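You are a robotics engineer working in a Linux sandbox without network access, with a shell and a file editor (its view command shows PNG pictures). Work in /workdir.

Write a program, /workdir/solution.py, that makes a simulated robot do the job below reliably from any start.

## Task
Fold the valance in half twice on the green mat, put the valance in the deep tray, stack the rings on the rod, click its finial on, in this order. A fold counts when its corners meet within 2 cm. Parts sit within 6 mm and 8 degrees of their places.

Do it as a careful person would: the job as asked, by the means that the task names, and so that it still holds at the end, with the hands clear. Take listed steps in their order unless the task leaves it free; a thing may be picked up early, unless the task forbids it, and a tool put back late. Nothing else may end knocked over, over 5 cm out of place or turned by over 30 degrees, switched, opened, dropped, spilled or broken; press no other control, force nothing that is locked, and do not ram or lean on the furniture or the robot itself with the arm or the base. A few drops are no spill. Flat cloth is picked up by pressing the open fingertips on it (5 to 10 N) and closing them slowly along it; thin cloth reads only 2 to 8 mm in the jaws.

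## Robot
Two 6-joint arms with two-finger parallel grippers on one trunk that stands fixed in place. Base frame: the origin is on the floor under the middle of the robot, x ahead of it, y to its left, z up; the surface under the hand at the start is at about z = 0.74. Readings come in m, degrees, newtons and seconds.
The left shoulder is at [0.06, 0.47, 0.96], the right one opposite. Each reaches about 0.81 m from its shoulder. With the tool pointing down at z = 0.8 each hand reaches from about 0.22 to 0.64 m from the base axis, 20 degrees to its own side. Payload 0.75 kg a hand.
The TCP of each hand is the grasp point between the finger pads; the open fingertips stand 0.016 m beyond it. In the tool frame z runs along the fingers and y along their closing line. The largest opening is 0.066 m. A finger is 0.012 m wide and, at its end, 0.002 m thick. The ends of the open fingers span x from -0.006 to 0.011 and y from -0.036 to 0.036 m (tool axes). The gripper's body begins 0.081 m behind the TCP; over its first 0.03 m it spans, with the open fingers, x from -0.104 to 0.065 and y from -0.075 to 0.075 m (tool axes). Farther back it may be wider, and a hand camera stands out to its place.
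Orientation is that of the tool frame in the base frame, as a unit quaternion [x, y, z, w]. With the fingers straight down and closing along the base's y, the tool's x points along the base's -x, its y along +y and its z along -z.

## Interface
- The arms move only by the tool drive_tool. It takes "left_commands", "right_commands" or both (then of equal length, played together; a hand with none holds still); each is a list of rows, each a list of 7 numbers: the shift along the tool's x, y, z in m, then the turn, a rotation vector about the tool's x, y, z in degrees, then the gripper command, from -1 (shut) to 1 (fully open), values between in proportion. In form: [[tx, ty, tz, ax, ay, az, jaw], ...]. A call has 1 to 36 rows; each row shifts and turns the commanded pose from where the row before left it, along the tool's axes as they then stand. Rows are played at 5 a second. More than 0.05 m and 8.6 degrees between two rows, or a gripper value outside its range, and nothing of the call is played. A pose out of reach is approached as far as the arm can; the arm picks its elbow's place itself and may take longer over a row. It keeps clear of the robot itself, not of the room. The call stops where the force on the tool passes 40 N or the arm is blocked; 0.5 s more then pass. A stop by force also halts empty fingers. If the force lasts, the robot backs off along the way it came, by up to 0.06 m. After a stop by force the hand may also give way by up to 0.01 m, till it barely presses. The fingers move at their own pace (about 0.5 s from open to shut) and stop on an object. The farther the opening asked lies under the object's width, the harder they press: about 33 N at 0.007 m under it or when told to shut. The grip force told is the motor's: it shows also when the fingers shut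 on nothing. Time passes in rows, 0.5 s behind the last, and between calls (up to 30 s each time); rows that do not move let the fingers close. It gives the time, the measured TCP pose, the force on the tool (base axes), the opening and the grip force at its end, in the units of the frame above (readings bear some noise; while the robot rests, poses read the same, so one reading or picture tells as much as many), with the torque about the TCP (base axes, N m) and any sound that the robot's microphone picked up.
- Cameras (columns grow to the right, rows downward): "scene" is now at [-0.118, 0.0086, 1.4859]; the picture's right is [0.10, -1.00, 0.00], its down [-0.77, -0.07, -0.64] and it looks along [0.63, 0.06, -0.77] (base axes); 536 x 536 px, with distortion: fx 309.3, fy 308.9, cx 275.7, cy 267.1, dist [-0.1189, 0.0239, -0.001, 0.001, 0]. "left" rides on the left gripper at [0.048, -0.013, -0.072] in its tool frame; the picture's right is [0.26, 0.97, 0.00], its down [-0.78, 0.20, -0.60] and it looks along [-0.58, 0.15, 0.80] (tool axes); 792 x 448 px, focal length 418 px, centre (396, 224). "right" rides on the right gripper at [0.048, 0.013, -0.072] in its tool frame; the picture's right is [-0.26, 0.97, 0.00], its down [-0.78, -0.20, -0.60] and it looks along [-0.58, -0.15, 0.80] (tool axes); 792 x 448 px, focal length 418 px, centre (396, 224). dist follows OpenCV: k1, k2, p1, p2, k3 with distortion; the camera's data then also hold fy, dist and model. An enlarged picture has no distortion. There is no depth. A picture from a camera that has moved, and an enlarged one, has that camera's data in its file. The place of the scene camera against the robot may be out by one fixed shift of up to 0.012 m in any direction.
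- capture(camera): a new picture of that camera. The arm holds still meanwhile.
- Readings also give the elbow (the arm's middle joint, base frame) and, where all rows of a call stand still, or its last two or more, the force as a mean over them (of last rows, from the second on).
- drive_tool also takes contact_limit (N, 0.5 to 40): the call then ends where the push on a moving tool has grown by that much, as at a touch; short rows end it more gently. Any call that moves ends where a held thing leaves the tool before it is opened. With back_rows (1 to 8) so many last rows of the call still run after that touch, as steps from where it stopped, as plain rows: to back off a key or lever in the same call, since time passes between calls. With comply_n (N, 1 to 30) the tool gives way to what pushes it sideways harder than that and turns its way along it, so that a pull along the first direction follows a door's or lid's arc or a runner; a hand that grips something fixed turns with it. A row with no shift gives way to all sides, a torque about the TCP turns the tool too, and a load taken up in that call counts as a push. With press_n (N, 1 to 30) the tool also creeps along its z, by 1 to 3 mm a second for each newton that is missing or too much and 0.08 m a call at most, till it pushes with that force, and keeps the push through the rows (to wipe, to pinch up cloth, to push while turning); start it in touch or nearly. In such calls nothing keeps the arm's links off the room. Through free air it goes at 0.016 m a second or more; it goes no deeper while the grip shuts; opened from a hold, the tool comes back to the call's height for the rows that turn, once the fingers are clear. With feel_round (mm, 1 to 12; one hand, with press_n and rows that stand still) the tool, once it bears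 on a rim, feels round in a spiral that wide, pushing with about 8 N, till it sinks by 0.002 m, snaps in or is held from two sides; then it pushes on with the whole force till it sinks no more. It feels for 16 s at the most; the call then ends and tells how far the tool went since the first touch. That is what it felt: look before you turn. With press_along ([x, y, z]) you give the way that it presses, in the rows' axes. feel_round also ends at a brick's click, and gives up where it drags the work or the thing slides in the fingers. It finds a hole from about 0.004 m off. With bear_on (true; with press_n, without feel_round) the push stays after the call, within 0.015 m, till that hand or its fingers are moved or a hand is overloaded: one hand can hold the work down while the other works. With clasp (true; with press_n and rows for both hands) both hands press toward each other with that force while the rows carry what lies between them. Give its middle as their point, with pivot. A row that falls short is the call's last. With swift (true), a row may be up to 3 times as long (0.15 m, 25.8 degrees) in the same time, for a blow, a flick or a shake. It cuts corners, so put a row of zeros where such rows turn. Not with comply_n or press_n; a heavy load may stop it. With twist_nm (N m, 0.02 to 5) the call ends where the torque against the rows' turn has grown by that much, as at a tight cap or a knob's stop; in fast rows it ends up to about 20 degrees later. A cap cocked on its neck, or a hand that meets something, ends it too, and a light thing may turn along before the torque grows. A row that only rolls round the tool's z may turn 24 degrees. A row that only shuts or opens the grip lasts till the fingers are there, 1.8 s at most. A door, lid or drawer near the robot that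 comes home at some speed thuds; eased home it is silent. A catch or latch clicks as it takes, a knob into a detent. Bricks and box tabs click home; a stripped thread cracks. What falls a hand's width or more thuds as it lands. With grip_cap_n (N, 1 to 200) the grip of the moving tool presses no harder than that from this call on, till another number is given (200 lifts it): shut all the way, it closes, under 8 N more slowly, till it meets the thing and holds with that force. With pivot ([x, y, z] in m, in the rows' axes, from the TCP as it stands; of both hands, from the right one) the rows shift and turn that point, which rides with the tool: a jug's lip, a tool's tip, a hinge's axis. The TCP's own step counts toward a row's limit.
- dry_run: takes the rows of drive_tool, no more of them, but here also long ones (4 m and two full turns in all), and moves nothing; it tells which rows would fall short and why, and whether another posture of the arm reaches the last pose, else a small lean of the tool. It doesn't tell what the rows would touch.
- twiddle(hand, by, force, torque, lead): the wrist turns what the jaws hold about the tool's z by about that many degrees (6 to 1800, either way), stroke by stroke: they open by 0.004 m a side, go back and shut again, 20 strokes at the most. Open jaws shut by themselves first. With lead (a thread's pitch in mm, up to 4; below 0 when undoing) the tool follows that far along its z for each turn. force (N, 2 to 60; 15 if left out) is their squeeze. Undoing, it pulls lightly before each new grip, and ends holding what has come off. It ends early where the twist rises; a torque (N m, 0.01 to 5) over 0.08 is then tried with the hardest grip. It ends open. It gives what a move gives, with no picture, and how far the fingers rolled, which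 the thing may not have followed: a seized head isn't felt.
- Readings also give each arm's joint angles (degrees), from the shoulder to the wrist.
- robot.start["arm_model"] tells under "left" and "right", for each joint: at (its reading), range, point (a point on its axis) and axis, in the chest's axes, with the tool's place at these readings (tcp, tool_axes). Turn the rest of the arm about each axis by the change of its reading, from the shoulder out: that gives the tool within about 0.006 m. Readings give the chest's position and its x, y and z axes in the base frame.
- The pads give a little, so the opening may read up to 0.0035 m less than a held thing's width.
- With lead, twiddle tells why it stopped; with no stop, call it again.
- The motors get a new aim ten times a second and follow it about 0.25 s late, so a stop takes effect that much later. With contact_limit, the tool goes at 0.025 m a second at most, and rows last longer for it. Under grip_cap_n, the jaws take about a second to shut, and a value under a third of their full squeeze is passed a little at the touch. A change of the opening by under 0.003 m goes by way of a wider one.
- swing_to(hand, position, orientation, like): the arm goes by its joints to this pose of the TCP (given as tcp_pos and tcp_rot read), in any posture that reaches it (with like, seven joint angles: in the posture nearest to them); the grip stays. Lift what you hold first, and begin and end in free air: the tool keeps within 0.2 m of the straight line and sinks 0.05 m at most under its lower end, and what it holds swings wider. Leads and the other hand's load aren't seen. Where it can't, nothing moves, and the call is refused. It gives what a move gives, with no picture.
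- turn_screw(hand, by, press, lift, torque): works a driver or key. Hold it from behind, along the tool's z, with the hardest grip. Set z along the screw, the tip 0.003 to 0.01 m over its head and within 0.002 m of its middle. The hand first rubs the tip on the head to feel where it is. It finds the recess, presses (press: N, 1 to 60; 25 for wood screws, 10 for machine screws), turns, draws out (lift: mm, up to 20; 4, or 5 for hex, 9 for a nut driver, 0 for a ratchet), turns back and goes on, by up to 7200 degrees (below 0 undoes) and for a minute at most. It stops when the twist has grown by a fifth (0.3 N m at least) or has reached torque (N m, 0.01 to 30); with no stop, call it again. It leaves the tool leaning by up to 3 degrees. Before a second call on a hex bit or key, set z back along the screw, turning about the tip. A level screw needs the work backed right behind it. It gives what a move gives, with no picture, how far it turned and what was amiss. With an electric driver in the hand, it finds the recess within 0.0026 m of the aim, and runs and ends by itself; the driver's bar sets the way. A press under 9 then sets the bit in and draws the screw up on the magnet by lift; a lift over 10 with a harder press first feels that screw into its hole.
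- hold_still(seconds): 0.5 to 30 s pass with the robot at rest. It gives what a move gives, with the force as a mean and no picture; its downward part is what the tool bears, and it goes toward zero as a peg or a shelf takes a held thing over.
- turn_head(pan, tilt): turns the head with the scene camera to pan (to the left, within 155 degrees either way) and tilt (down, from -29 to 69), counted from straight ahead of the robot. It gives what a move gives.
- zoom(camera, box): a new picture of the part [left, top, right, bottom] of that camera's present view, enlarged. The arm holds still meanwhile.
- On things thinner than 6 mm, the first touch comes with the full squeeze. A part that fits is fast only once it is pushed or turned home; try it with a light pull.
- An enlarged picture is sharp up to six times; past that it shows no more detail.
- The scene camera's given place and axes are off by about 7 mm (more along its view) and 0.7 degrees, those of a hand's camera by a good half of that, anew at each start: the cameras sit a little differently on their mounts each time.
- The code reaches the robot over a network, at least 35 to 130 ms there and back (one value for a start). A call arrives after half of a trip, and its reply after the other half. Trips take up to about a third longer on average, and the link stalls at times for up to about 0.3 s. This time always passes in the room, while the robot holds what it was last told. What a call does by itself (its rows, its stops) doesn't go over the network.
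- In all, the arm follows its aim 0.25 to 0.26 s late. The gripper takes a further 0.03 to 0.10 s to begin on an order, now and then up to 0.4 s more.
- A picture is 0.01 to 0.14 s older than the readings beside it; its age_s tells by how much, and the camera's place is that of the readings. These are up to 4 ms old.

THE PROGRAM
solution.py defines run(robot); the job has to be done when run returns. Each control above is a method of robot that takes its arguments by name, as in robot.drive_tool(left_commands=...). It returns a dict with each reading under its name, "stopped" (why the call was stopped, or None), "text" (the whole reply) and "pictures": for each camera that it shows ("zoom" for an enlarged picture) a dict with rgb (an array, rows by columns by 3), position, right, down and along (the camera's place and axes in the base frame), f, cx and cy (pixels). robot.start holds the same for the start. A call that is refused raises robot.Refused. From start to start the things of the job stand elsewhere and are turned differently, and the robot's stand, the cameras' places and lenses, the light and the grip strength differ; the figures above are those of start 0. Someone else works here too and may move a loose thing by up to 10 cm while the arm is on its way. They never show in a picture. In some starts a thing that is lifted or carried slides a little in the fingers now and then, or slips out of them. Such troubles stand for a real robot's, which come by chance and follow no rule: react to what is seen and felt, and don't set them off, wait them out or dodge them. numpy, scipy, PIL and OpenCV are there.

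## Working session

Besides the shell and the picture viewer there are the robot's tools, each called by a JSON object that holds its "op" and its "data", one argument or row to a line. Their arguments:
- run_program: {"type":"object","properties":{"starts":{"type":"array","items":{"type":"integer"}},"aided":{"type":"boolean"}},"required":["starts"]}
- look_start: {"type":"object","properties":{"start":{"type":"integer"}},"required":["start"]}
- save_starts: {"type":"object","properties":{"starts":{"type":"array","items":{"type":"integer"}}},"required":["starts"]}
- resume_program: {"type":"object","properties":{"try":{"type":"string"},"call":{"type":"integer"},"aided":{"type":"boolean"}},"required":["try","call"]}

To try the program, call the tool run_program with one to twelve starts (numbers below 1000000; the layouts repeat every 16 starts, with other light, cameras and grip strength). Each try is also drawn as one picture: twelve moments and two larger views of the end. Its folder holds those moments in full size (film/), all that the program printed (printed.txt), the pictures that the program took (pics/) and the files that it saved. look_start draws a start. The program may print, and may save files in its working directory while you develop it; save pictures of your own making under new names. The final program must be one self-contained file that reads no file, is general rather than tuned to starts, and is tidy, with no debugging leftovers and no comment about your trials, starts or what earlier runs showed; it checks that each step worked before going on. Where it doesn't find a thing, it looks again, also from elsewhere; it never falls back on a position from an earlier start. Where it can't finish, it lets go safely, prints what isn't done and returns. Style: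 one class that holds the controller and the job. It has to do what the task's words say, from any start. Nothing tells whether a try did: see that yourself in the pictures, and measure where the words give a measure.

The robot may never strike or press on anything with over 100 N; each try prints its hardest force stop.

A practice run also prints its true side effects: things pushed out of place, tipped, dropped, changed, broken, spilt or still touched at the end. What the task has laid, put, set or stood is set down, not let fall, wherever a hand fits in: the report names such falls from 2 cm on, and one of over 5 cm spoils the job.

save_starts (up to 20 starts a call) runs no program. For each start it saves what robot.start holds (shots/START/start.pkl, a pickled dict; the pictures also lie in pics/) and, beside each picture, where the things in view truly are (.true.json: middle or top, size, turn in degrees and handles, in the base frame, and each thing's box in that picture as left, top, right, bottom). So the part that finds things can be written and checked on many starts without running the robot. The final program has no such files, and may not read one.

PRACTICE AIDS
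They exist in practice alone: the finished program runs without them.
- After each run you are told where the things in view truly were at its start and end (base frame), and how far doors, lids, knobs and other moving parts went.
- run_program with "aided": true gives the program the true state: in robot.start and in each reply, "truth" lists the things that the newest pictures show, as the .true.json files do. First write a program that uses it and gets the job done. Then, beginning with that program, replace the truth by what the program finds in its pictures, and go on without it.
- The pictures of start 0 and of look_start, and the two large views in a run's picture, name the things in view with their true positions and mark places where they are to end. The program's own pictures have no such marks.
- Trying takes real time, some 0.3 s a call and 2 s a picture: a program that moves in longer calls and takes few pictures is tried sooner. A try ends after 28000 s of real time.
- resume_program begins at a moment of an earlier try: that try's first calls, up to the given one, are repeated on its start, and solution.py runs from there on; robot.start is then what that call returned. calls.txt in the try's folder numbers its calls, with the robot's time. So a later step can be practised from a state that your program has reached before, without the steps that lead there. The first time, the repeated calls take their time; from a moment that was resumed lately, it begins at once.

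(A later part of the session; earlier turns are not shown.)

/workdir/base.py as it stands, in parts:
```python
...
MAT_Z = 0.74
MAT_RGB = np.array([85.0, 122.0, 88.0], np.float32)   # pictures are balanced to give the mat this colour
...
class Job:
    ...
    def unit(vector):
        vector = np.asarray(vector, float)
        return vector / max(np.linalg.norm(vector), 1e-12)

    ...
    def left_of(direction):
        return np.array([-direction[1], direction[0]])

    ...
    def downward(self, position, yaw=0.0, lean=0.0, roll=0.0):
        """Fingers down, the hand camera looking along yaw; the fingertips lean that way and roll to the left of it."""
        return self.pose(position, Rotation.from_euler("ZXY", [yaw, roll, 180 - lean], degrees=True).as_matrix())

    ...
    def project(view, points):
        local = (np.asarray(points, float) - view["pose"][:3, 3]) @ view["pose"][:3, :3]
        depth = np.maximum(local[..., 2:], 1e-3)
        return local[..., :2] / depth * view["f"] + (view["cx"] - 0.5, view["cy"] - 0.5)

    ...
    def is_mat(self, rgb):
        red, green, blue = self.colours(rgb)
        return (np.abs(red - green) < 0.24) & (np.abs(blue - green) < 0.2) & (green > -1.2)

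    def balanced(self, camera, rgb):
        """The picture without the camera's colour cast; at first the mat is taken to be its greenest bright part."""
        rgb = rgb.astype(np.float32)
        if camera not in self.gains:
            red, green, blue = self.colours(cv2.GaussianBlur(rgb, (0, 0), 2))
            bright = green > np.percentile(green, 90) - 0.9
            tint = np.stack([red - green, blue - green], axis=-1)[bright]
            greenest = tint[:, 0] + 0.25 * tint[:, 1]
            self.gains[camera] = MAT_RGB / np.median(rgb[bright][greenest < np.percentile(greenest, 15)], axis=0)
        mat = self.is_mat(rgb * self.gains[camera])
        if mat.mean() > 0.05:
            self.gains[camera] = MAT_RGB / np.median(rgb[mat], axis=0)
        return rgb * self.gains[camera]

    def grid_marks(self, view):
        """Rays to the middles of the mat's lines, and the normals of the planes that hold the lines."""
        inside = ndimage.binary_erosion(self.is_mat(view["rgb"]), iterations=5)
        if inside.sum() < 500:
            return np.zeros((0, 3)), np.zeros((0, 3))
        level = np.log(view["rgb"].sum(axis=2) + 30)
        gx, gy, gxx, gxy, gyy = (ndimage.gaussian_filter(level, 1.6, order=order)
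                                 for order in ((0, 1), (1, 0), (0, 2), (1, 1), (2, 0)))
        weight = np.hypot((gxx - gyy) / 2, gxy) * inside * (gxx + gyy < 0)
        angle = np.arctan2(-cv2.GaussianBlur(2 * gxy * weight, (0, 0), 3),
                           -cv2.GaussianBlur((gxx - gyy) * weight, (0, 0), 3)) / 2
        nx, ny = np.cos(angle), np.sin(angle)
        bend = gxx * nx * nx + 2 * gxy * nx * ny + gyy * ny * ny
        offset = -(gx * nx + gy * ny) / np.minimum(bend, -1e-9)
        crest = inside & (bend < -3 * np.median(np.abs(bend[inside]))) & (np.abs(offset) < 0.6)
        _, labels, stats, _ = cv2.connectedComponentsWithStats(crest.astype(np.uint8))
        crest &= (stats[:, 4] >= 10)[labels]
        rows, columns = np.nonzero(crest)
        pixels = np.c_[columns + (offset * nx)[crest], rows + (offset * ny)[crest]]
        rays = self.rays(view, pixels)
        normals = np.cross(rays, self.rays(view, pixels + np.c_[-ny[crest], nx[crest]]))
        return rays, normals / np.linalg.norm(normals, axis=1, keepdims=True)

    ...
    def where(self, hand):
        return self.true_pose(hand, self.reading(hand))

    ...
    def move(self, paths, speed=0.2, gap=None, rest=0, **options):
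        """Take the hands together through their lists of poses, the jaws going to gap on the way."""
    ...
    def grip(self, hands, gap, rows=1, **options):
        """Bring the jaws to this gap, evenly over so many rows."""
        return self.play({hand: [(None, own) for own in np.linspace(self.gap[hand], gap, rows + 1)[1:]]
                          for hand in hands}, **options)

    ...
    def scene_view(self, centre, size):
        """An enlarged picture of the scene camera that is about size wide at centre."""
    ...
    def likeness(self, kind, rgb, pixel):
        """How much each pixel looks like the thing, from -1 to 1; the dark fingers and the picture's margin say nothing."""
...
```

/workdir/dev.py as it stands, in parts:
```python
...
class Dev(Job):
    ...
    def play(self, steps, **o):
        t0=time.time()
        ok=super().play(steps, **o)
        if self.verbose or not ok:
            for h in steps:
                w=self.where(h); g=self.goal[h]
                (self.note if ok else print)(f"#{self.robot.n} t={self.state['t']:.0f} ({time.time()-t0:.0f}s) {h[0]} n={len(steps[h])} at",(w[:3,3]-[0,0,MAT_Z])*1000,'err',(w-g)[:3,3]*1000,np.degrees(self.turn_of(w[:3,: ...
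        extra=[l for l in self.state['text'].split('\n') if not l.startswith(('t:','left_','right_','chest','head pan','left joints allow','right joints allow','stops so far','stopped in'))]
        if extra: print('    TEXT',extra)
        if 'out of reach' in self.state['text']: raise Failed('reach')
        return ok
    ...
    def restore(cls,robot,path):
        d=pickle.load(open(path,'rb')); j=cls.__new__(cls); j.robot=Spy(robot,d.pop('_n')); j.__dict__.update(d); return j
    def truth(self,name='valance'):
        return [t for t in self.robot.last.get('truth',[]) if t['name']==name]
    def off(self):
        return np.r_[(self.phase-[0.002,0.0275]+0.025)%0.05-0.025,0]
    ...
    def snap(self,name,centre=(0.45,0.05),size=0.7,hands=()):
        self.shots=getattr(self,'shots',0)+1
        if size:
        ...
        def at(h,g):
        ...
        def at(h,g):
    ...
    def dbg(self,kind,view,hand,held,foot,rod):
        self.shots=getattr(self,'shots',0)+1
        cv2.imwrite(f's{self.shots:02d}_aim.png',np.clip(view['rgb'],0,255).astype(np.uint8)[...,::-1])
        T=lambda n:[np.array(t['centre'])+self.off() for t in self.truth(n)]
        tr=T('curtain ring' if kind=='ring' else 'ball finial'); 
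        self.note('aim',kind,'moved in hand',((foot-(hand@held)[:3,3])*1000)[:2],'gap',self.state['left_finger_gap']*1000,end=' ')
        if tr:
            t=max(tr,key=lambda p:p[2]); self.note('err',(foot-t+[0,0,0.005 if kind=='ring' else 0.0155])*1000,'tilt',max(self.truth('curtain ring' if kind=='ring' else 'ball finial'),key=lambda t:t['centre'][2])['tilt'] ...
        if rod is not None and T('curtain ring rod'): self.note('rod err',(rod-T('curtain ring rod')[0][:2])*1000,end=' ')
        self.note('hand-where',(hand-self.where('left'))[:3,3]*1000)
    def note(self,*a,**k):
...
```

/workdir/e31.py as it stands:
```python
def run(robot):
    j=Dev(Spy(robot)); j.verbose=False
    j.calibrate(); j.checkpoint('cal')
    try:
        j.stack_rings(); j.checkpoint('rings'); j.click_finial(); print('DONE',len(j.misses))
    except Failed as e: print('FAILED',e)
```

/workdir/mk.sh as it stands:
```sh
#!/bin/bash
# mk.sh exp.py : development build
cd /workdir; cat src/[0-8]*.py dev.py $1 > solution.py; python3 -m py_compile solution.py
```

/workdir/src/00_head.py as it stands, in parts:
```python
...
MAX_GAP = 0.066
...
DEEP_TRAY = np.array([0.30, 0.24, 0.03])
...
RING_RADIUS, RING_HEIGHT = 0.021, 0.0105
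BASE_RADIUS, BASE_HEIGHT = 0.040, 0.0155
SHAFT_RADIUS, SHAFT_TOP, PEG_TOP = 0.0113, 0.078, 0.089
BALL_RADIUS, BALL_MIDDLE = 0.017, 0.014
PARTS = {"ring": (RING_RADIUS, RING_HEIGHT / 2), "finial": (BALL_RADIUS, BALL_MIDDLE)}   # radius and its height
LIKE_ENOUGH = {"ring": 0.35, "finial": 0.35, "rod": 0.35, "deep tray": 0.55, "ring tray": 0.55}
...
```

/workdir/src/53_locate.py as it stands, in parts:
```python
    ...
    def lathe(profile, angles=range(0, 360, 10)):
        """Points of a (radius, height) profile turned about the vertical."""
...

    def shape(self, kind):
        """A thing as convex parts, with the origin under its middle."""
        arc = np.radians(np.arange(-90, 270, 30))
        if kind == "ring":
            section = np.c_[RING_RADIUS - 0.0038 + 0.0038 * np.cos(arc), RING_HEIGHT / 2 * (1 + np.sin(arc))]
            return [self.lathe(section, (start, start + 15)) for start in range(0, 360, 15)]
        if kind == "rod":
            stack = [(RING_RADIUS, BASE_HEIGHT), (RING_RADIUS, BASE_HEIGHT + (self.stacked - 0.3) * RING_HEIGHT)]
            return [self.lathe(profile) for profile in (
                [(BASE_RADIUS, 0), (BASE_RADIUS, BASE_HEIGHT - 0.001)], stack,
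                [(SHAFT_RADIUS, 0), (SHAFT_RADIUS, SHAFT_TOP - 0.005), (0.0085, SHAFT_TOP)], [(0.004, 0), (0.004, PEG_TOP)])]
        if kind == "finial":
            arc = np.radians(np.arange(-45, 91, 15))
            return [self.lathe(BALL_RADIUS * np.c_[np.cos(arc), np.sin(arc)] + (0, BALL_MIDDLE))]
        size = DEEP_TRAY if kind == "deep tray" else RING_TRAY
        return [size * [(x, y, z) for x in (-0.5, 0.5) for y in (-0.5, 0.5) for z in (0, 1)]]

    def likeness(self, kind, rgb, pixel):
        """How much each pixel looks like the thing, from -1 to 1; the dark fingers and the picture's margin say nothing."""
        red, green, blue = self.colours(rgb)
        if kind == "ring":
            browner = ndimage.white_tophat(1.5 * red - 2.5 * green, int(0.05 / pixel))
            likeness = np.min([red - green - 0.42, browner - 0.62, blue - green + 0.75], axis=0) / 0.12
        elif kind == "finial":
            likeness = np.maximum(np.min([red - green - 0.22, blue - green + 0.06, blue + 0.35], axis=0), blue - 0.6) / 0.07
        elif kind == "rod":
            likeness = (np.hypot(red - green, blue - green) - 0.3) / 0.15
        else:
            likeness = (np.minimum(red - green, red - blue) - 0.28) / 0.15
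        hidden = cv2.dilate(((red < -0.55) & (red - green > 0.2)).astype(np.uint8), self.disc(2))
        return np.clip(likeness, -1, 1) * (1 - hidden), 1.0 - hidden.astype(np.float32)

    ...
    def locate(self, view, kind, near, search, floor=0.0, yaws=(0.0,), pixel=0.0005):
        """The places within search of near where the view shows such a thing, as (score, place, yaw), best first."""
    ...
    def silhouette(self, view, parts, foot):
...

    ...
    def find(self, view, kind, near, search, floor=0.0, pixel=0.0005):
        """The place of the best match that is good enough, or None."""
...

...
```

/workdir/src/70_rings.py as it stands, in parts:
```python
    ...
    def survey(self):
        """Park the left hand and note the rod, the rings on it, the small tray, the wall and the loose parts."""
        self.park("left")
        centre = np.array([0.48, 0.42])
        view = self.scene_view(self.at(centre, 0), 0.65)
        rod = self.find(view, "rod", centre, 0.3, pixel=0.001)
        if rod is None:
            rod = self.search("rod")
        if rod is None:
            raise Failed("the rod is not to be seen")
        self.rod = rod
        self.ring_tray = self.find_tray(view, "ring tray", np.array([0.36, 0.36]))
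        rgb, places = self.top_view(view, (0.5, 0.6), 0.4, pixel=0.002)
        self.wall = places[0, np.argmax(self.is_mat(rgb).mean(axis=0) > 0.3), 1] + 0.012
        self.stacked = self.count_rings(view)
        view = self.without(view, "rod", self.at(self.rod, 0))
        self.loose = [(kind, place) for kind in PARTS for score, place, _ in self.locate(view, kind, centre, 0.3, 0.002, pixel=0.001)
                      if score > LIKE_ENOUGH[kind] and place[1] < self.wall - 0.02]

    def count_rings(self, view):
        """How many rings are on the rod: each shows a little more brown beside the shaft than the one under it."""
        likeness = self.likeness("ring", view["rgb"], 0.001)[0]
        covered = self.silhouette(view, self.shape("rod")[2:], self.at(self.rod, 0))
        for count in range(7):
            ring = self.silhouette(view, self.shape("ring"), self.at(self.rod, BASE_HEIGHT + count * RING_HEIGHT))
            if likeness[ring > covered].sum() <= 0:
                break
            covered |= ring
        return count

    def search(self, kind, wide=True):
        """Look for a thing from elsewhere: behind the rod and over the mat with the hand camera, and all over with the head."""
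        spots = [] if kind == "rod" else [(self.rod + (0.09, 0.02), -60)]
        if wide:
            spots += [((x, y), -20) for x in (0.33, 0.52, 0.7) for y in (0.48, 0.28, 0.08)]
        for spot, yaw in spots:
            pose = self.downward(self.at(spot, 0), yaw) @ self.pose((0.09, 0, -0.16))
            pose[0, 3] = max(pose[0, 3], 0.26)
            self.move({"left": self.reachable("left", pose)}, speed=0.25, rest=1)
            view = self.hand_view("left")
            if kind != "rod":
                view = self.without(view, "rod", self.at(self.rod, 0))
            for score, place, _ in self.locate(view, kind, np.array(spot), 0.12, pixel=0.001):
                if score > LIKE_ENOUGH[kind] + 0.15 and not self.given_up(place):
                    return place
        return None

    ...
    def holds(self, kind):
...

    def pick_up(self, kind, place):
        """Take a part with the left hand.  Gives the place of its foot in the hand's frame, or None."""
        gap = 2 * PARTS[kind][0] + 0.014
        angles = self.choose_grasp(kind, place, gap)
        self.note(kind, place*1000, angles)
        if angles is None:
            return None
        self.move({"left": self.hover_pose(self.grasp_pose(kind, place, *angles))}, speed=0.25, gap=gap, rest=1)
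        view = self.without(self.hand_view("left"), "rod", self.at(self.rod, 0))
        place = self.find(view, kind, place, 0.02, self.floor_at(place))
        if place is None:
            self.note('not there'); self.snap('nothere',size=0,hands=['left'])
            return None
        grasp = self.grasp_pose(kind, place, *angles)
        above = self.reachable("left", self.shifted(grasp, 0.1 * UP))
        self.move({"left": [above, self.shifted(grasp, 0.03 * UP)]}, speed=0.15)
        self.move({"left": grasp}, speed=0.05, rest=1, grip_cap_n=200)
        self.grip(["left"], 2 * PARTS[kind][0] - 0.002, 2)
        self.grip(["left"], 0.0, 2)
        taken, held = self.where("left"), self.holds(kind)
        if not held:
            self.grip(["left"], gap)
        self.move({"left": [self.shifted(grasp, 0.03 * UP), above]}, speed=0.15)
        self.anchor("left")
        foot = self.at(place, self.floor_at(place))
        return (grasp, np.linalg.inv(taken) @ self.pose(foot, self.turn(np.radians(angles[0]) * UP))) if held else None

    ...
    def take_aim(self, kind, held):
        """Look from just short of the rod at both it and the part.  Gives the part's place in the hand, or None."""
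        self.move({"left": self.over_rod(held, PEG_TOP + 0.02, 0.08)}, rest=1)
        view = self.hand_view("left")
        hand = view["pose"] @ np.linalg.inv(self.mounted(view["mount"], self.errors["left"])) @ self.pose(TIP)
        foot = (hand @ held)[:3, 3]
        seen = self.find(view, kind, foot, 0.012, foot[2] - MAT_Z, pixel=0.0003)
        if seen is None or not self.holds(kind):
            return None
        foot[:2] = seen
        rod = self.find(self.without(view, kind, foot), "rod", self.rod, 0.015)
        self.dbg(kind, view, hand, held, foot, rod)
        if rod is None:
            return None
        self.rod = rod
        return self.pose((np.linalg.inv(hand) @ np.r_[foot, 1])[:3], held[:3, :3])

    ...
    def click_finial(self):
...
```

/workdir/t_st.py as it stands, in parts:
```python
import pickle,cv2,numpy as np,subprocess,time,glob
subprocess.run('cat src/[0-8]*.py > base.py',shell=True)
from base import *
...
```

View /workdir/v/t.png

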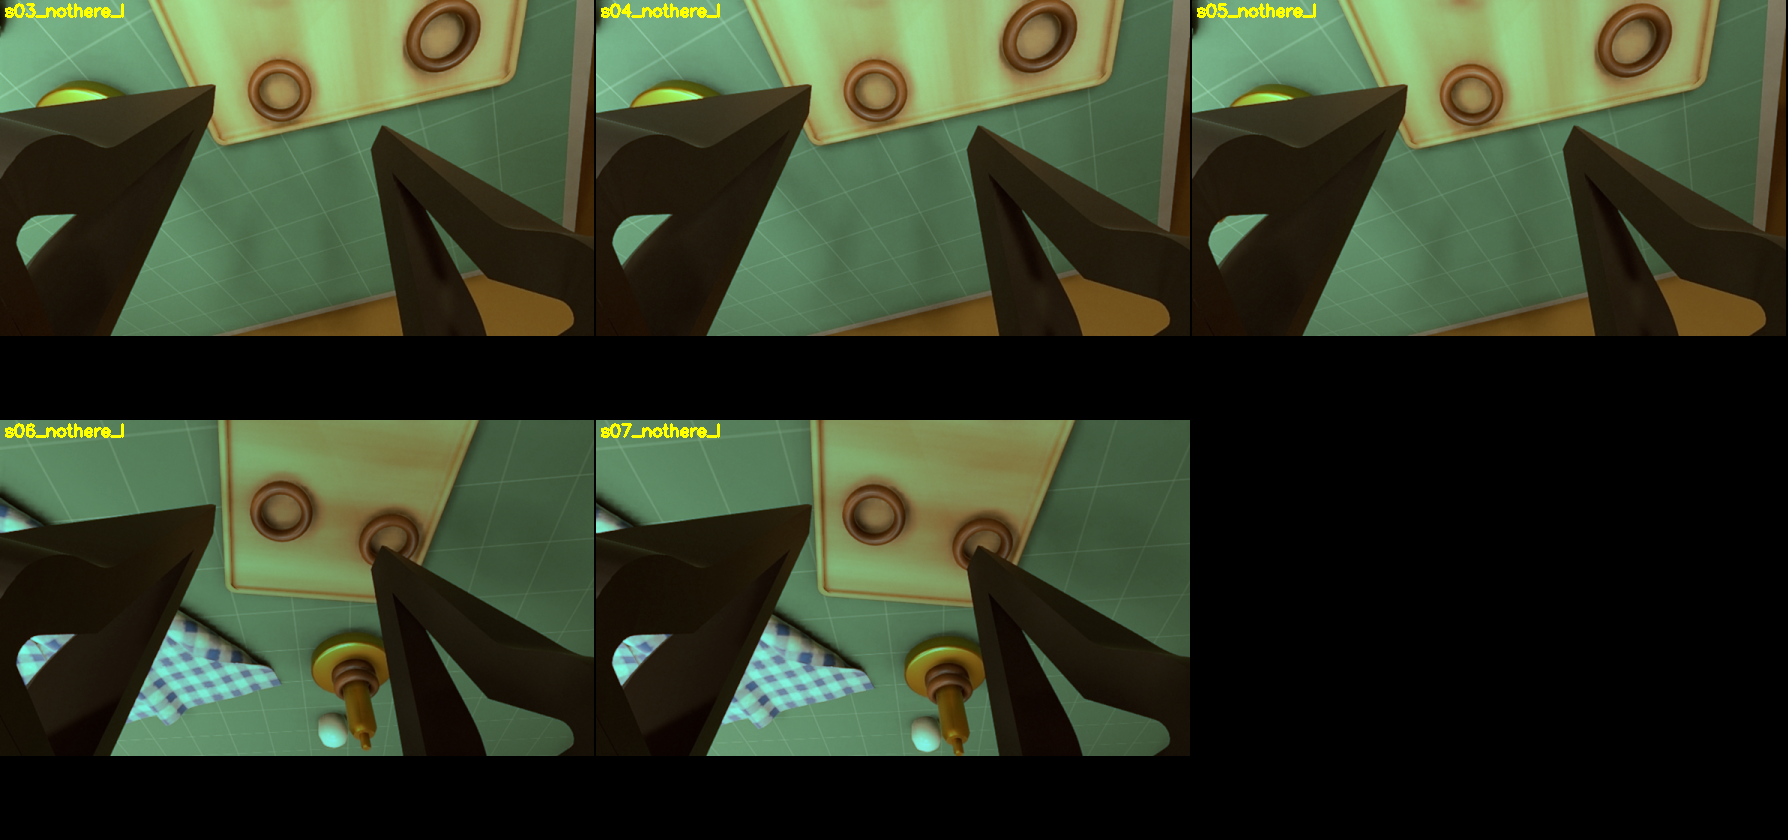

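```bash
cd /workdir; python3 - <<'E'
p='src/20_cam.py'; s=open(p).read()
a=s.index("        mat = self.is_mat(rgb * self.gains"); b=s.index("    def grid_marks")
s=s[:a]+'''        clipped = rgb > 248
        mat = self.is_mat(rgb * self.gains[camera]) & ~clipped.any(axis=2)
        if mat.mean() > 0.05:
            self.gains[camera] = MAT_RGB / np.median(rgb[mat], axis=0)
        rgb *= self.gains[camera]
        return np.where(clipped, rgb.max(axis=2, keepdims=True), rgb)

'''+s[b:]
open(p,'w').write(s)
p='dev.py'; s=open(p).read()
s=s.replace("        T=lambda n:[np.array(t['centre'])+self.off() for t in self.truth(n)]\n","        T=lambda n:[np.array(t['centre'])+self.off() for t in self.truth(n)]\n        pickle.dump((kind,view,hand,held,{n:(T(n),self.truth(n)) for n in ('curtain ring','ball finial','curtain ring rod')},self.stacked,self.rod),open(f'aim{self.shots:02d}.pkl','wb'))\n")
open(p,'w').write(s)
import cv2,glob,numpy as np,subprocess
subprocess.run('cat src/[0-8]*.py > base.py',shell=True)
from base import *
j=Job.__new__(Job); ims=[]
for r in ('044_start26','044_start14','043_start0'):
    f=sorted(glob.glob(f'runs/{r}/s*aim.png'))[-1]; im=cv2.imread(f)[...,::-1].astype(np.float32); l=j.likeness('finial',im,0.0003)[0]
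    ims.append(np.vstack([im[40:360,220:620],np.dstack([l*127+127]*3)[40:360,220:620]]))
cv2.imwrite('v/t.png',np.hstack(ims)[...,::-1].astype(np.uint8))
E
```

```text
(no output)
```

View /workdir/v/t.png

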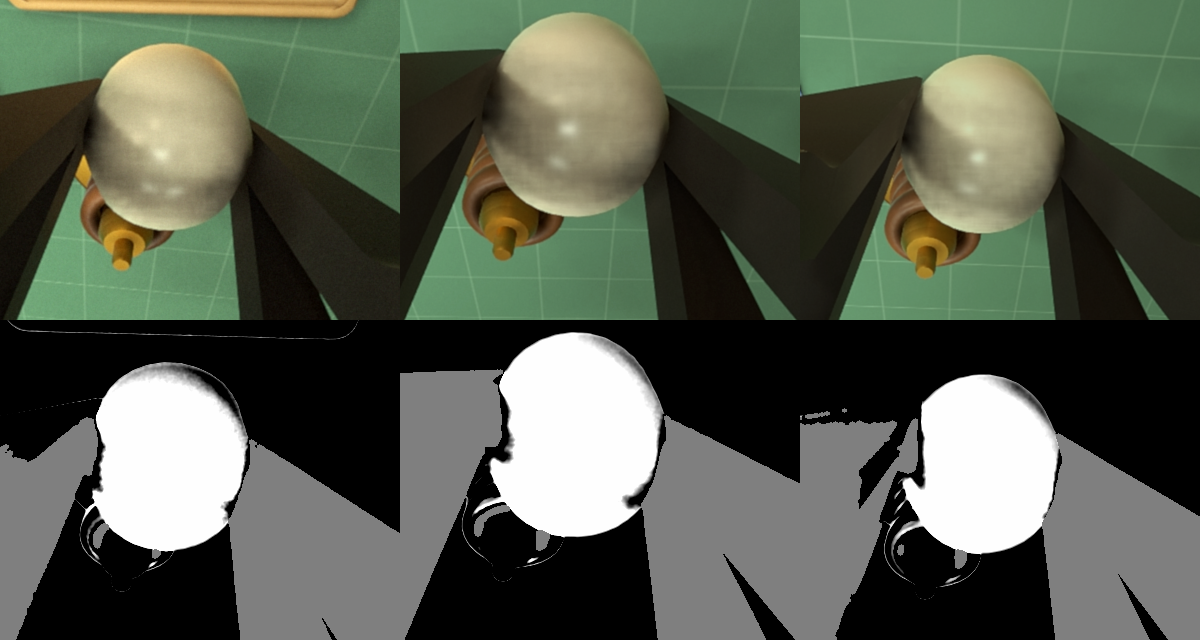

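```bash
cd /workdir; cat > e32.py <<'E'
def run(robot):
    j=Dev.restore(robot,'/workdir/runs/042_start0/ck_rings.pkl'); j.verbose=False; j.misses=[]
    j.click_finial()
    c=j.rod
    for lean,b,h in ((45,0.05,0.06),(0,0.03,0.125)):
        j.move({'left':[j.downward(j.at(c-[0.1,0],0.16),0,lean/2),j.downward(j.at(c-[b,0],h),0,lean)]},gap=MAX_GAP,rest=1)
        j.snap('side',size=0,hands=['left']); print(np.array(j.truth('ball finial')[0]['centre'])+j.off(),j.truth('ball finial'),j.rod)
E
./mk.sh e32.py
```

```text
(no output)
```

{"op": "resume_program", "data": {
  "try": "042_start0",
  "call": 125,
  "aided": true
}}

```text
start 0: the program ran to its end; ended at 166 s after 27 calls; force stops 0; side effects: none; picture: runs/045_start0/film.png
truly, at the start (base frame, m): valance middle [0.434, 0.061, 0.746], its own corners [[0.379, 0.039, 0.742], [0.331, -0.185, 0.745], [0.425, 0.087, 0.754], [0.553, 0.305, 0.742]], 60% lying open; green mat top [0.612, 0.069, 0.74], turned -90.0 degrees; order tray top [0.427, -0.34, 0.745], turned -102.0 degrees; curtain ring rod middle [0.562, 0.37, 0.785], turned -88.0 degrees; curtain ring middle [0.291, 0.534, 0.745], turned 118.0 degrees; curtain ring middle [0.272, 0.398, 0.75], turned 27.0 degrees; curtain ring middle [0.337, 0.41, 0.75], turned -87.0 degrees; curtain ring middle [0.424, 0.552, 0.745], turned 167.0 degrees; curtain ring middle [0.554, 0.462, 0.745], turned -69.0 degrees; ball finial middle [0.478, 0.454, 0.755], turned -60.0 degrees; curtain ring tray middle [0.337, 0.375, 0.744], turned -87.0 degrees; deep tray middle [0.427, -0.34, 0.755], turned -102.0 degrees
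truly, at the end (base frame, m): valance middle [0.434, 0.061, 0.746], its own corners [[0.379, 0.039, 0.742], [0.331, -0.185, 0.745], [0.425, 0.087, 0.754], [0.553, 0.305, 0.742]], 60% lying open; green mat top [0.612, 0.069, 0.74], turned -90.0 degrees; order tray top [0.427, -0.34, 0.745], turned -102.0 degrees; curtain ring rod middle [0.562, 0.37, 0.785], turned -88.0 degrees; curtain ring middle [0.562, 0.369, 0.761], turned 97.0 degrees; curtain ring middle [0.563, 0.371, 0.803], turned 37.0 degrees; curtain ring middle [0.563, 0.371, 0.793], turned -68.0 degrees; curtain ring middle [0.562, 0.37, 0.782], turned 145.0 degrees; curtain ring middle [0.562, 0.369, 0.772], turned -51.0 degrees; ball finial middle [0.562, 0.37, 0.834], turned -91.0 degrees; curtain ring tray middle [0.337, 0.375, 0.744], turned -87.0 degrees; hem guide middle [0.275, -0.614, 0.748], turned -90.0 degrees; bobbin case middle [0.35, -0.57, 0.747], turned -90.0 degrees; deep tray middle [0.427, -0.34, 0.755], turned -102.0 degrees; wound bobbin middle [0.35, -0.64, 0.746], turned -90.0 degrees; bobbin cover middle [0.445, -0.575, 0.758], turned -90.0 degrees
    TEXT ['heard: snap']
[0.6 0.4 0.8] [{'name': 'ball finial', 'centre': [0.562, 0.37, 0.834], 'size': [0.034, 0.034, 0.031], 'yaw': -91.0, 'tilt': 0, 'foot_top_z': [0.818, 0.849]}] [0.6 0.4]
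[0.6 0.4 0.8] [{'name': 'ball finial', 'centre': [0.562, 0.37, 0.834], 'size': [0.034, 0.034, 0.031], 'yaw': -91.0, 'tilt': 0, 'foot_top_z': [0.818, 0.849]}] [0.6 0.4]
```

```bash
cd /workdir; cat > t_prof.py <<'E'
import pickle,cv2,numpy as np,subprocess,time,glob
from base import *
j=Job.__new__(Job); j.stacked=5
v=pickle.load(open(sorted(glob.glob('runs/045_start0/*side_l.pkl'))[0],'rb'))
c=np.array([0.5602,0.3660]); eye=v['pose'][:3,3]; print(eye-[*c,MAT_Z])
u=j.left_of(j.unit(c-eye[:2])); K=0.0001
a,h=np.meshgrid(np.arange(-0.03,0.03,K),np.arange(0.12,0.055,-K))
P=np.dstack([c[0]+a*u[0],c[1]+a*u[1],MAT_Z+h]); px=j.project(v,P).astype(np.float32)
im=np.clip(cv2.remap(v['rgb'],px[...,0],px[...,1],cv2.INTER_CUBIC),0,255).astype(np.uint8)
for k in range(0,650,50): cv2.line(im,(0,k),(600,k),(255,0,0),1); cv2.putText(im,str(120-k//10),(2,k+12),0,0.4,(255,255,0))
for k in range(0,600,50): cv2.line(im,(k,0),(k,650),(255,0,0),1)
v2=pickle.load(open(sorted(glob.glob('runs/045_start0/*side_l.pkl'))[1],'rb'))
o=np.clip(v['rgb'],0,255).astype(np.uint8); o2=np.clip(v2['rgb'],0,255).astype(np.uint8)
cv2.imwrite('v/t.png',np.hstack([im[:650],cv2.resize(np.vstack([o,o2]),(575,650))])[...,::-1])
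E
python3 t_prof.py
```

```text
[-0.14085585 -0.01631099  0.0966145 ]
```

View /workdir/v/t.png

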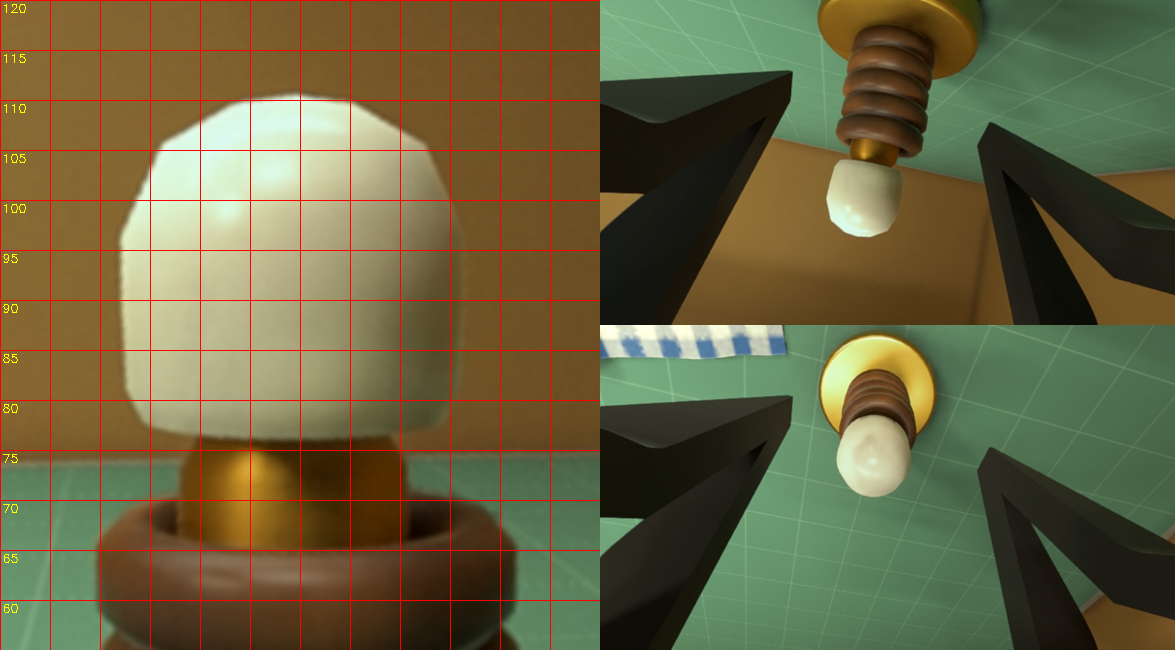

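```bash
cd /workdir; python3 - <<'E'
p='src/53_locate.py'; s=open(p).read()
a=s.index('            arc = np.radians(np.arange(-45'); b=s.index('        size = DEEP_TRAY')
s=s[:a]+"            return [self.lathe(FINIAL)]\n"+s[b:]
s=s.replace("blue - green + 0.06, blue + 0.35]","blue - green + 0.1, blue + 0.45]")
open(p,'w').write(s)
p='src/00_head.py'; s=open(p).read()
s=s.replace("BALL_RADIUS, BALL_MIDDLE = 0.017, 0.014\n","FINIAL = ((0.015, 0), (0.0167, 0.003), (0.017, 0.018), (0.0132, 0.027), (0.006, 0.031))   # radius and height\n").replace("(BALL_RADIUS, BALL_MIDDLE)","(0.0165, 0.014)")
open(p,'w').write(s)
p='src/70_rings.py'; s=open(p).read()
s=s.replace("        self.stacked = self.count_rings(view)\n","        self.count_rings()\n")
a=s.index("    def count_rings"); b=s.index("    def search(")
s=s[:a]+'''    def count_rings(self):
        """Count the rings on the rod: each shows a little more brown beside the shaft than the one under it."""
        view = self.scene_view(self.at(self.rod, 0.04), 0.2)
        likeness = self.likeness("ring", view["rgb"], 0.0004)[0]
        for _ in range(2):
            rod = self.find(view, "rod", self.rod, 0.008)
            self.rod = self.rod if rod is None else rod
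            covered = self.silhouette(view, self.shape("rod")[2:], self.at(self.rod, 0))
            for self.stacked in range(7):
                ring = self.silhouette(view, self.shape("ring"), self.at(self.rod, BASE_HEIGHT + self.stacked * RING_HEIGHT))
                if likeness[ring > covered].sum() <= 0:
                    break
                covered |= ring

'''+s[b:]
s=s.replace('''        seen = self.find(view, kind, foot, 0.012, foot[2] - MAT_Z, pixel=0.0003)
        if seen is None or not self.holds(kind):
            return None
        foot[:2] = seen
''','''        ray, matches = self.unit(foot - view["pose"][:3, 3]), []
        for slide in np.arange(-0.003, 0.0091, 0.0015):
            near = foot + slide * ray
            matches += [(score - 4 * abs(slide), np.r_[place, near[2]])
                        for score, place, _ in self.locate(view, kind, near, 0.01, near[2] - MAT_Z, pixel=0.0003)]
        score, foot = max(matches, key=lambda match: match[0], default=(0, None))
        self.note(np.array([m[0] for m in matches])*100)
        if score < LIKE_ENOUGH[kind] or not self.holds(kind):
            return None
''')
s=s.replace('''        self.move({"left": grasp}, speed=0.05, rest=1, grip_cap_n=200)
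        self.grip(["left"], 2 * PARTS[kind][0] - 0.002, 2)
        self.grip(["left"], 0.0, 2)
''','''        self.move({"left": grasp}, speed=0.05, rest=1)
        for cap in (12, 200):
            self.grip(["left"], 0.0, grip_cap_n=cap)
''')
open(p,'w').write(s)
p='dev.py'; s=open(p).read()
s=s.replace("((foot-(hand@held)[:3,3])*1000)[:2]","((foot-(hand@held)[:3,3])*1000)").replace("        if extra: print('    TEXT',extra)","        if extra: self.note('    TEXT',extra)")
open(p,'w').write(s)
E
./mk.sh e31.py
```

```text
(no output)
```

{"op": "run_program", "data": {
  "starts": [7,43,201,205],
  "aided": true
}}

```text
start 7: the program ran to its end; ended at 135 s after 146 calls; force stops 0; side effects: none; picture: runs/046_start7/film.png
truly, at the start (base frame, m): valance middle [0.484, 0.061, 0.746], its own corners [[0.429, 0.039, 0.742], [0.381, -0.185, 0.745], [0.475, 0.087, 0.754], [0.603, 0.305, 0.742]], 60% lying open; green mat top [0.662, 0.069, 0.74], turned -90.0 degrees; order tray top [0.481, -0.342, 0.745], turned -92.0 degrees; curtain ring rod middle [0.572, 0.378, 0.785], turned -83.0 degrees; curtain ring middle [0.331, 0.412, 0.75], turned -101.0 degrees; curtain ring middle [0.531, 0.566, 0.745], turned -132.0 degrees; curtain ring middle [0.535, 0.462, 0.745], turned -94.0 degrees; curtain ring middle [0.406, 0.329, 0.75], turned 119.0 degrees; curtain ring middle [0.435, 0.403, 0.75], turned 25.0 degrees; ball finial middle [0.68, 0.358, 0.755], turned -26.0 degrees; curtain ring tray middle [0.381, 0.369, 0.744], turned -101.0 degrees; deep tray middle [0.481, -0.342, 0.755], turned -92.0 degrees
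truly, at the end (base frame, m): valance middle [0.484, 0.061, 0.746], its own corners [[0.429, 0.039, 0.742], [0.381, -0.185, 0.745], [0.475, 0.087, 0.754], [0.603, 0.305, 0.742]], 60% lying open; green mat top [0.662, 0.069, 0.74], turned -90.0 degrees; order tray top [0.481, -0.342, 0.745], turned -92.0 degrees; curtain ring rod middle [0.572, 0.378, 0.785], turned -83.0 degrees; curtain ring middle [0.331, 0.412, 0.75], turned -101.0 degrees; curtain ring middle [0.57, 0.378, 0.772], turned -152.0 degrees; curtain ring middle [0.572, 0.379, 0.761], turned -78.0 degrees; curtain ring middle [0.406, 0.329, 0.75], turned 119.0 degrees; curtain ring middle [0.435, 0.403, 0.75], turned 25.0 degrees; ball finial middle [0.68, 0.358, 0.755], turned -26.0 degrees; hem guide middle [0.325, -0.614, 0.748], turned -90.0 degrees; bobbin case middle [0.4, -0.57, 0.747], turned -90.0 degrees; curtain ring tray middle [0.381, 0.369, 0.744], turned -101.0 degrees; wound bobbin middle [0.4, -0.64, 0.746], turned -90.0 degrees; deep tray middle [0.481, -0.342, 0.755], turned -92.0 degrees; bobbin cover middle [0.495, -0.575, 0.758], turned -90.0 degrees
CHECKPOINT cal call 20
FAILED only 2 rings are on the rod

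start 43: the program ran to its end; ended at 231 s after 210 calls; force stops 0; side effects: none; picture: runs/046_start43/film.png
truly, at the start (base frame, m): valance middle [0.434, 0.011, 0.746], its own corners [[0.379, -0.011, 0.742], [0.331, -0.235, 0.745], [0.425, 0.037, 0.754], [0.553, 0.255, 0.742]], 60% lying open; green mat top [0.612, 0.019, 0.74], turned -90.0 degrees; order tray top [0.428, -0.372, 0.745], turned -94.0 degrees; curtain ring rod middle [0.569, 0.324, 0.785], turned 2.0 degrees; curtain ring middle [0.308, 0.503, 0.745], turned 86.0 degrees; curtain ring middle [0.259, 0.285, 0.75], turned -83.0 degrees; curtain ring middle [0.252, 0.367, 0.75], turned 97.0 degrees; curtain ring middle [0.482, 0.349, 0.745], turned 53.0 degrees; curtain ring middle [0.546, 0.498, 0.745], turned -42.0 degrees; ball finial middle [0.325, 0.295, 0.76], turned -115.0 degrees; curtain ring tray middle [0.324, 0.329, 0.744], turned -83.0 degrees; deep tray middle [0.428, -0.372, 0.755], turned -94.0 degrees
truly, at the end (base frame, m): valance middle [0.434, 0.011, 0.746], its own corners [[0.379, -0.011, 0.742], [0.331, -0.235, 0.745], [0.425, 0.037, 0.754], [0.553, 0.255, 0.742]], 60% lying open; green mat top [0.612, 0.019, 0.74], turned -90.0 degrees; order tray top [0.428, -0.372, 0.745], turned -94.0 degrees; curtain ring rod middle [0.569, 0.324, 0.785], turned 2.0 degrees; curtain ring middle [0.569, 0.324, 0.782], turned 61.0 degrees; curtain ring middle [0.569, 0.323, 0.793], turned -89.0 degrees; curtain ring middle [0.57, 0.324, 0.803], turned 100.0 degrees; curtain ring middle [0.569, 0.325, 0.772], turned 36.0 degrees; curtain ring middle [0.57, 0.325, 0.761], turned -58.0 degrees; ball finial middle [0.333, 0.297, 0.76], turned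 -110.0 degrees; deep tray middle [0.428, -0.372, 0.755], turned -94.0 degrees; bobbin case middle [0.35, -0.62, 0.747], turned -90.0 degrees; hem guide middle [0.275, -0.664, 0.748], turned -90.0 degrees; curtain ring tray middle [0.331, 0.334, 0.744], turned -81.0 degrees; bobbin cover middle [0.445, -0.625, 0.758], turned -90.0 degrees; wound bobbin middle [0.35, -0.69, 0.746], turned -90.0 degrees
CHECKPOINT cal call 20
CHECKPOINT rings call 148
FAILED the finial is not clicked on

start 201: the program ran to its end; ended at 219 s after 205 calls; force stops 0; side effects: none; picture: runs/046_start201/film.png
truly, at the start (base frame, m): valance middle [0.434, 0.011, 0.746], its own corners [[0.379, -0.011, 0.742], [0.331, -0.235, 0.745], [0.425, 0.037, 0.754], [0.553, 0.255, 0.742]], 60% lying open; green mat top [0.612, 0.019, 0.74], turned -90.0 degrees; order tray top [0.433, -0.38, 0.745], turned -98.0 degrees; curtain ring rod middle [0.514, 0.314, 0.785], turned -89.0 degrees; curtain ring middle [0.412, 0.452, 0.745], turned -120.0 degrees; curtain ring middle [0.328, 0.283, 0.75], turned 123.0 degrees; curtain ring middle [0.358, 0.569, 0.745], turned 171.0 degrees; curtain ring middle [0.52, 0.408, 0.745], turned -6.0 degrees; curtain ring middle [0.613, 0.26, 0.745], turned -108.0 degrees; ball finial middle [0.257, 0.308, 0.76], turned -91.0 degrees; curtain ring tray middle [0.341, 0.322, 0.744], turned -94.0 degrees
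truly, at the end (base frame, m): valance middle [0.434, 0.011, 0.746], its own corners [[0.379, -0.011, 0.742], [0.331, -0.235, 0.745], [0.425, 0.037, 0.754], [0.553, 0.255, 0.742]], 60% lying open; green mat top [0.612, 0.019, 0.74], turned -90.0 degrees; order tray top [0.433, -0.38, 0.745], turned -98.0 degrees; curtain ring rod middle [0.511, 0.319, 0.785], turned -80.0 degrees; curtain ring middle [0.512, 0.32, 0.782], turned -126.0 degrees; curtain ring middle [0.512, 0.321, 0.803], turned -126.0 degrees; curtain ring middle [0.511, 0.321, 0.793], turned 83.0 degrees; curtain ring middle [0.512, 0.318, 0.772], turned 42.0 degrees; curtain ring middle [0.511, 0.32, 0.761], turned -97.0 degrees; ball finial middle [0.772, 0.255, 0.755], turned -90.0 degrees; curtain ring tray middle [0.34, 0.322, 0.744], turned -94.0 degrees; deep tray middle [0.433, -0.38, 0.755], turned -98.0 degrees; bobbin case middle [0.35, -0.62, 0.747], turned -90.0 degrees; hem guide middle [0.275, -0.664, 0.748], turned -90.0 degrees; bobbin cover middle [0.445, -0.625, 0.758], turned -90.0 degrees; wound bobbin middle [0.35, -0.69, 0.746], turned -90.0 degrees
CHECKPOINT cal call 20
CHECKPOINT rings call 125
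FAILED the finial is not clicked on

start 205: the program ran to its end; ended at 199 s after 163 calls; force stops 1, the hardest at 40 N; side effects: none; picture: runs/046_start205/film.png
truly, at the start (base frame, m): valance middle [0.434, 0.111, 0.746], its own corners [[0.379, 0.089, 0.742], [0.331, -0.135, 0.745], [0.425, 0.137, 0.754], [0.553, 0.355, 0.742]], 60% lying open; green mat top [0.612, 0.119, 0.74], turned -90.0 degrees; order tray top [0.385, -0.279, 0.745], turned -94.0 degrees; curtain ring rod middle [0.517, 0.483, 0.785], turned -1.0 degrees; curtain ring middle [0.392, 0.601, 0.745], turned 141.0 degrees; curtain ring middle [0.273, 0.375, 0.75], turned -85.0 degrees; curtain ring middle [0.422, 0.373, 0.75], turned 163.0 degrees; curtain ring middle [0.622, 0.487, 0.745], turned -118.0 degrees; curtain ring middle [0.531, 0.391, 0.745], turned -131.0 degrees; ball finial middle [0.282, 0.552, 0.755], turned -98.0 degrees; curtain ring tray middle [0.34, 0.415, 0.744], turned -85.0 degrees; deep tray middle [0.385, -0.279, 0.755], turned -94.0 degrees
truly, at the end (base frame, m): valance middle [0.434, 0.111, 0.746], its own corners [[0.379, 0.089, 0.742], [0.331, -0.135, 0.745], [0.425, 0.137, 0.754], [0.553, 0.355, 0.742]], 60% lying open; green mat top [0.612, 0.119, 0.74], turned -90.0 degrees; order tray top [0.385, -0.279, 0.745], turned -94.0 degrees; curtain ring rod middle [0.517, 0.483, 0.785], turned -1.0 degrees; curtain ring middle [0.518, 0.483, 0.793], turned 122.0 degrees; curtain ring middle [0.517, 0.483, 0.803], turned -4.0 degrees; curtain ring middle [0.516, 0.483, 0.782], turned 30.0 degrees; curtain ring middle [0.517, 0.483, 0.761], turned -121.0 degrees; curtain ring middle [0.516, 0.483, 0.772], turned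 -60.0 degrees; ball finial middle [0.517, 0.483, 0.834], turned -117.0 degrees; curtain ring tray middle [0.338, 0.403, 0.744], turned -80.0 degrees; hem guide middle [0.275, -0.564, 0.748], turned -90.0 degrees; bobbin case middle [0.35, -0.52, 0.747], turned -90.0 degrees; wound bobbin middle [0.35, -0.59, 0.746], turned -90.0 degrees; bobbin cover middle [0.445, -0.525, 0.758], turned -90.0 degrees; deep tray middle [0.385, -0.279, 0.755], turned -94.0 degrees
CHECKPOINT cal call 20
#123 t=151 (2s) l n=1 at [276.  345.    8.1] err [0. 0. 0.] [0. 0. 0.] F [0.7, 0.3, 5.5] gap 40.7 32.5 {'grip_cap_n': 200} stopped in row 1 (left hand): the force on the tool passed its limit at 40 N (the readings are from after the stop); the commanded pose is now the measured one
CHECKPOINT rings call 139
DONE 7
```

```bash
cd /workdir; for s in 43 201 205; do echo == $s; cut -c1-170 runs/046_start$s/log.txt | grep -v "^ring down\|^rings" | sed 's/hand-where.*//' | tail -n $([ $s = 205 ] && echo 22 || echo 34); done
```

```text
== 43
ring [546.2 499.4] (0, 0)
[68.2 76.1 69.8 56.8 50.9 44.7 37.1 32.3 27.1]
aim ring moved in hand [0.  0.6 1.3] gap 40.800000000000004 err [-0.6 -0.3  1. ] tilt 0 rod err [-0.3 -0.2] 
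ring [482.1 350.1] (-20, 6)
ring [540.4 426.1] (10, 0)
[71.  75.5 66.3 51.5 46.9 43.8 38.5 31.3 28. ]
aim ring moved in hand [ 0.7 -0.1  1.3] gap 40.800000000000004 err [-0.7 -0.7  0.6] tilt 0 rod err [-0.3 -0.2] 
ring [307.9 503.4] (10, 0)
[56.9 73.4 71.9 59.5 45.5 42.3 38.  32.  28.9]
aim ring moved in hand [ 0.3 -0.6  1.3] gap 40.5 err [-0.5 -0.4  1.1] tilt 0 rod err [-0.4 -0.2] 
ring [261.2 287.9] (-10, 0)
[53.1 76.7 76.9 61.4 47.7 43.7 39.9 34.4 29.9]
aim ring moved in hand [-0.3  0.8  0. ] gap 40.800000000000004 err [-0.1 -0.8 -0.3] tilt 0 rod err [-0.  -0.3] 
ring [254.8 370.6] (10, 0)
[]
ring [254.  399.4] (-10, 0)
[62.9 55.9 50.8 46.4 40.8 34.8 30.9 26.9 22.8]
aim ring moved in hand [-6.2  1.9  2.6] gap 40.800000000000004 err [ 0.2  0.1 -1.3] tilt 1 rod err [ 0.1 -0.8] 
finial [339.  296.4] (-30, 0)
not there
finial [338.9 296.4] (-30, 0)
not there
finial [338.9 296.4] (-30, 0)
not there
== 201
aim ring moved in hand [-1.8 -1.1  0. ] gap 40.9 err [-0.5 -0.4 -0.3] tilt 0 rod err [-0.7 -0.5] 
ring [525.2 404.7] (-50, 6)
[58.5 68.8 68.5 58.3 45.2 35.5 29.4 25.4 24.4]
aim ring moved in hand [-1.   1.5  1.3] gap 40.599999999999994 err [-1.3 -0.4  0.6] tilt 0 rod err [-0.7 -0.5] 
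ring [417.1 448.9] (0, 0)
[52.  63.2 64.5 55.2 46.  40.3 34.6 30.2 28. ]
aim ring moved in hand [-0.4 -0.1  0. ] gap 40.9 err [-0.4 -0.8  0.5] tilt 0 rod err [-0.3 -0.5] 
ring [362.6 565.7] (90, 30)
[48.6 67.7 69.6 59.6 49.2 43.8 39.8 36.7 33.3]
aim ring moved in hand [ 0.3 -1.7  0. ] gap 40.599999999999994 err [-0.2 -0.5  0.2] tilt 0 rod err [ 0.1 -0.5] 
ring [335.1 281.3] (-50, 0)
[53.9 62.3 62.1 53.8 47.5 42.  36.1 30.9 26.7]
aim ring moved in hand [-0.9  0.5  1.3] gap 40.599999999999994 err [-1.2 -0.2  1.7] tilt 0 rod err [-0.4 -1.1] 
finial [264.5 305.2] (-20, 0)
not there
finial [264.4 305.1] (-20, 0)
[-6.2 15.7 52.7 60.6 60.6 52.6 42.3 35.6 30.7]
aim finial moved in hand [ 1.3 -0.2 -2.7] gap 31.6 err [ 2.1 -1.3 -3. ] tilt 0 rod err [ 1.4 -3.5] 
press #162 t=178 [('l', [521.0, 308.0, 89.0], 14.7, 31.6, 32.7)]
press #163 t=180 [('l', [524.0, 306.0, 88.0], 21.2, 31.6, 33.6)]
press #164 t=181 [('l', [526.0, 306.0, 87.0], 23.2, 31.6, 32.7)]
press #165 t=182 [('l', [533.0, 305.0, 74.0], 13.4, 31.3, 32.1)]
clicked False
finial [608.6 245.1] (-20, 6)
[28.1 39.5 40.1 33.6 34.  34.1 29.6 27.3 24.1]
aim finial moved in hand [2.7 1.2 0. ] gap 35.1 err [ 6.  -4.2 -1.1] tilt 91 rod err [ 0.5 -0.2] 
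press #188 t=206 [('l', [523.0, 309.0, 89.0], 18.1, 35.1, 33.1)]
press #189 t=208 [('l', [526.0, 309.0, 89.0], 22.6, 34.8, 32.4)]
press #190 t=209 [('l', [531.0, 307.0, 86.0], 21.0, 33.3, 27.4)]
press #191 t=210 [('l', [530.0, 310.0, 68.0], 7.7, 31.6, 21.3)]
clicked False
finial [771.7 251.4] None
finial [772.2 251.5] None
finial [771.8 251.4] None
== 205
aim ring moved in hand [-0.6 -0.2  1.3] gap 40.7 err [-0.8 -0.2  1.7] tilt 0 rod err [ 0.1 -0. ] 
ring [531.8 386. ] (-70, 0)
[67.8 73.5 66.6 55.6 49.  43.2 36.8 30.3 25.1]
aim ring moved in hand [-1.1  0.4  1.3] gap 40.800000000000004 err [-0.3  0.1  0.9] tilt 0 rod err [ 0.2 -0.1] 
ring [426.4 369.7] (-80, 0)
[]
ring [479.1 376. ] (0, 0)
[38.7 43.6 48.8 47.7 39.1 33.2 28.5 26.3 25.8]
aim ring moved in hand [1.1 1.7 0. ] gap 41.0 err [ 1.5  0.3 -5.7] tilt 166 rod err [-0.1 -0.2] 
ring [392.7 595.4] (20, 0)
[66.9 73.9 68.1 52.8 46.3 42.3 36.1 30.4 26.4]
aim ring moved in hand [-1.   0.9  1.3] gap 40.800000000000004 err [-0.8 -0.4  1.2] tilt 0 rod err [ 0.2 -0.1] 
ring [277.2 346.5] (-80, 0)
[66.5 61.4 53.  48.9 43.9 37.8 33.5 29.7 24.8]
aim ring moved in hand [-1.2 -1.3  2.7] gap 40.800000000000004 err [-0.7 -0.4  0.7] tilt 1 rod err [0.7 0. ] 
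finial [283.3 546.6] (20, 0)
[-10.1   2.3  46.7  75.6  67.7  46.5  40.9  37.5  35.7]
aim finial moved in hand [-0.4 -0.5 -1.3] gap 31.4 err [ 0.5  0.  -0.8] tilt 1 rod err [1.1 0.7] 
press #157 t=192 [('l', [521.0, 478.0, 81.0], 1.1, 31.4, 32.3)]
    TEXT ['heard: snap']
press #158 t=193 [('l', [521.0, 479.0, 80.0], 12.3, 31.4, 32.5)]
clicked True
```

```bash
cd /workdir; ls runs/046_start201/ | tr '\n' ' '; python3 - <<'E'
import cv2,glob,numpy as np
fs=[sorted(glob.glob('runs/046_start201/s*nothere*.png'))[0]]+sorted(glob.glob('runs/046_start201/s*aim.png'))[-2:]+[sorted(glob.glob('runs/046_start43/s*nothere*.png'))[0],sorted(glob.glob('runs/046_start7/s*nothere*.png'))[0],sorted(glob.glob('runs/046_start205/s*aim.png'))[2]]
im=[cv2.resize(cv2.imread(f),(634,358)) for f in fs]
cv2.imwrite('v/t.png',np.vstack([np.hstack(im[:3]),np.hstack(im[3:])]))
E
```

```text
aim01.pkl aim02.pkl aim03.pkl aim04.pkl aim05.pkl aim07.pkl aim08.pkl calls.txt ck_cal.pkl ck_rings.pkl film film.png log.txt pics printed.txt s01_aim.png s02_aim.png s03_aim.png s04_aim.png s05_aim.png s06_nothere_l.pkl s06_nothere_l.png s07_aim.png s08_aim.png solution.py 
```

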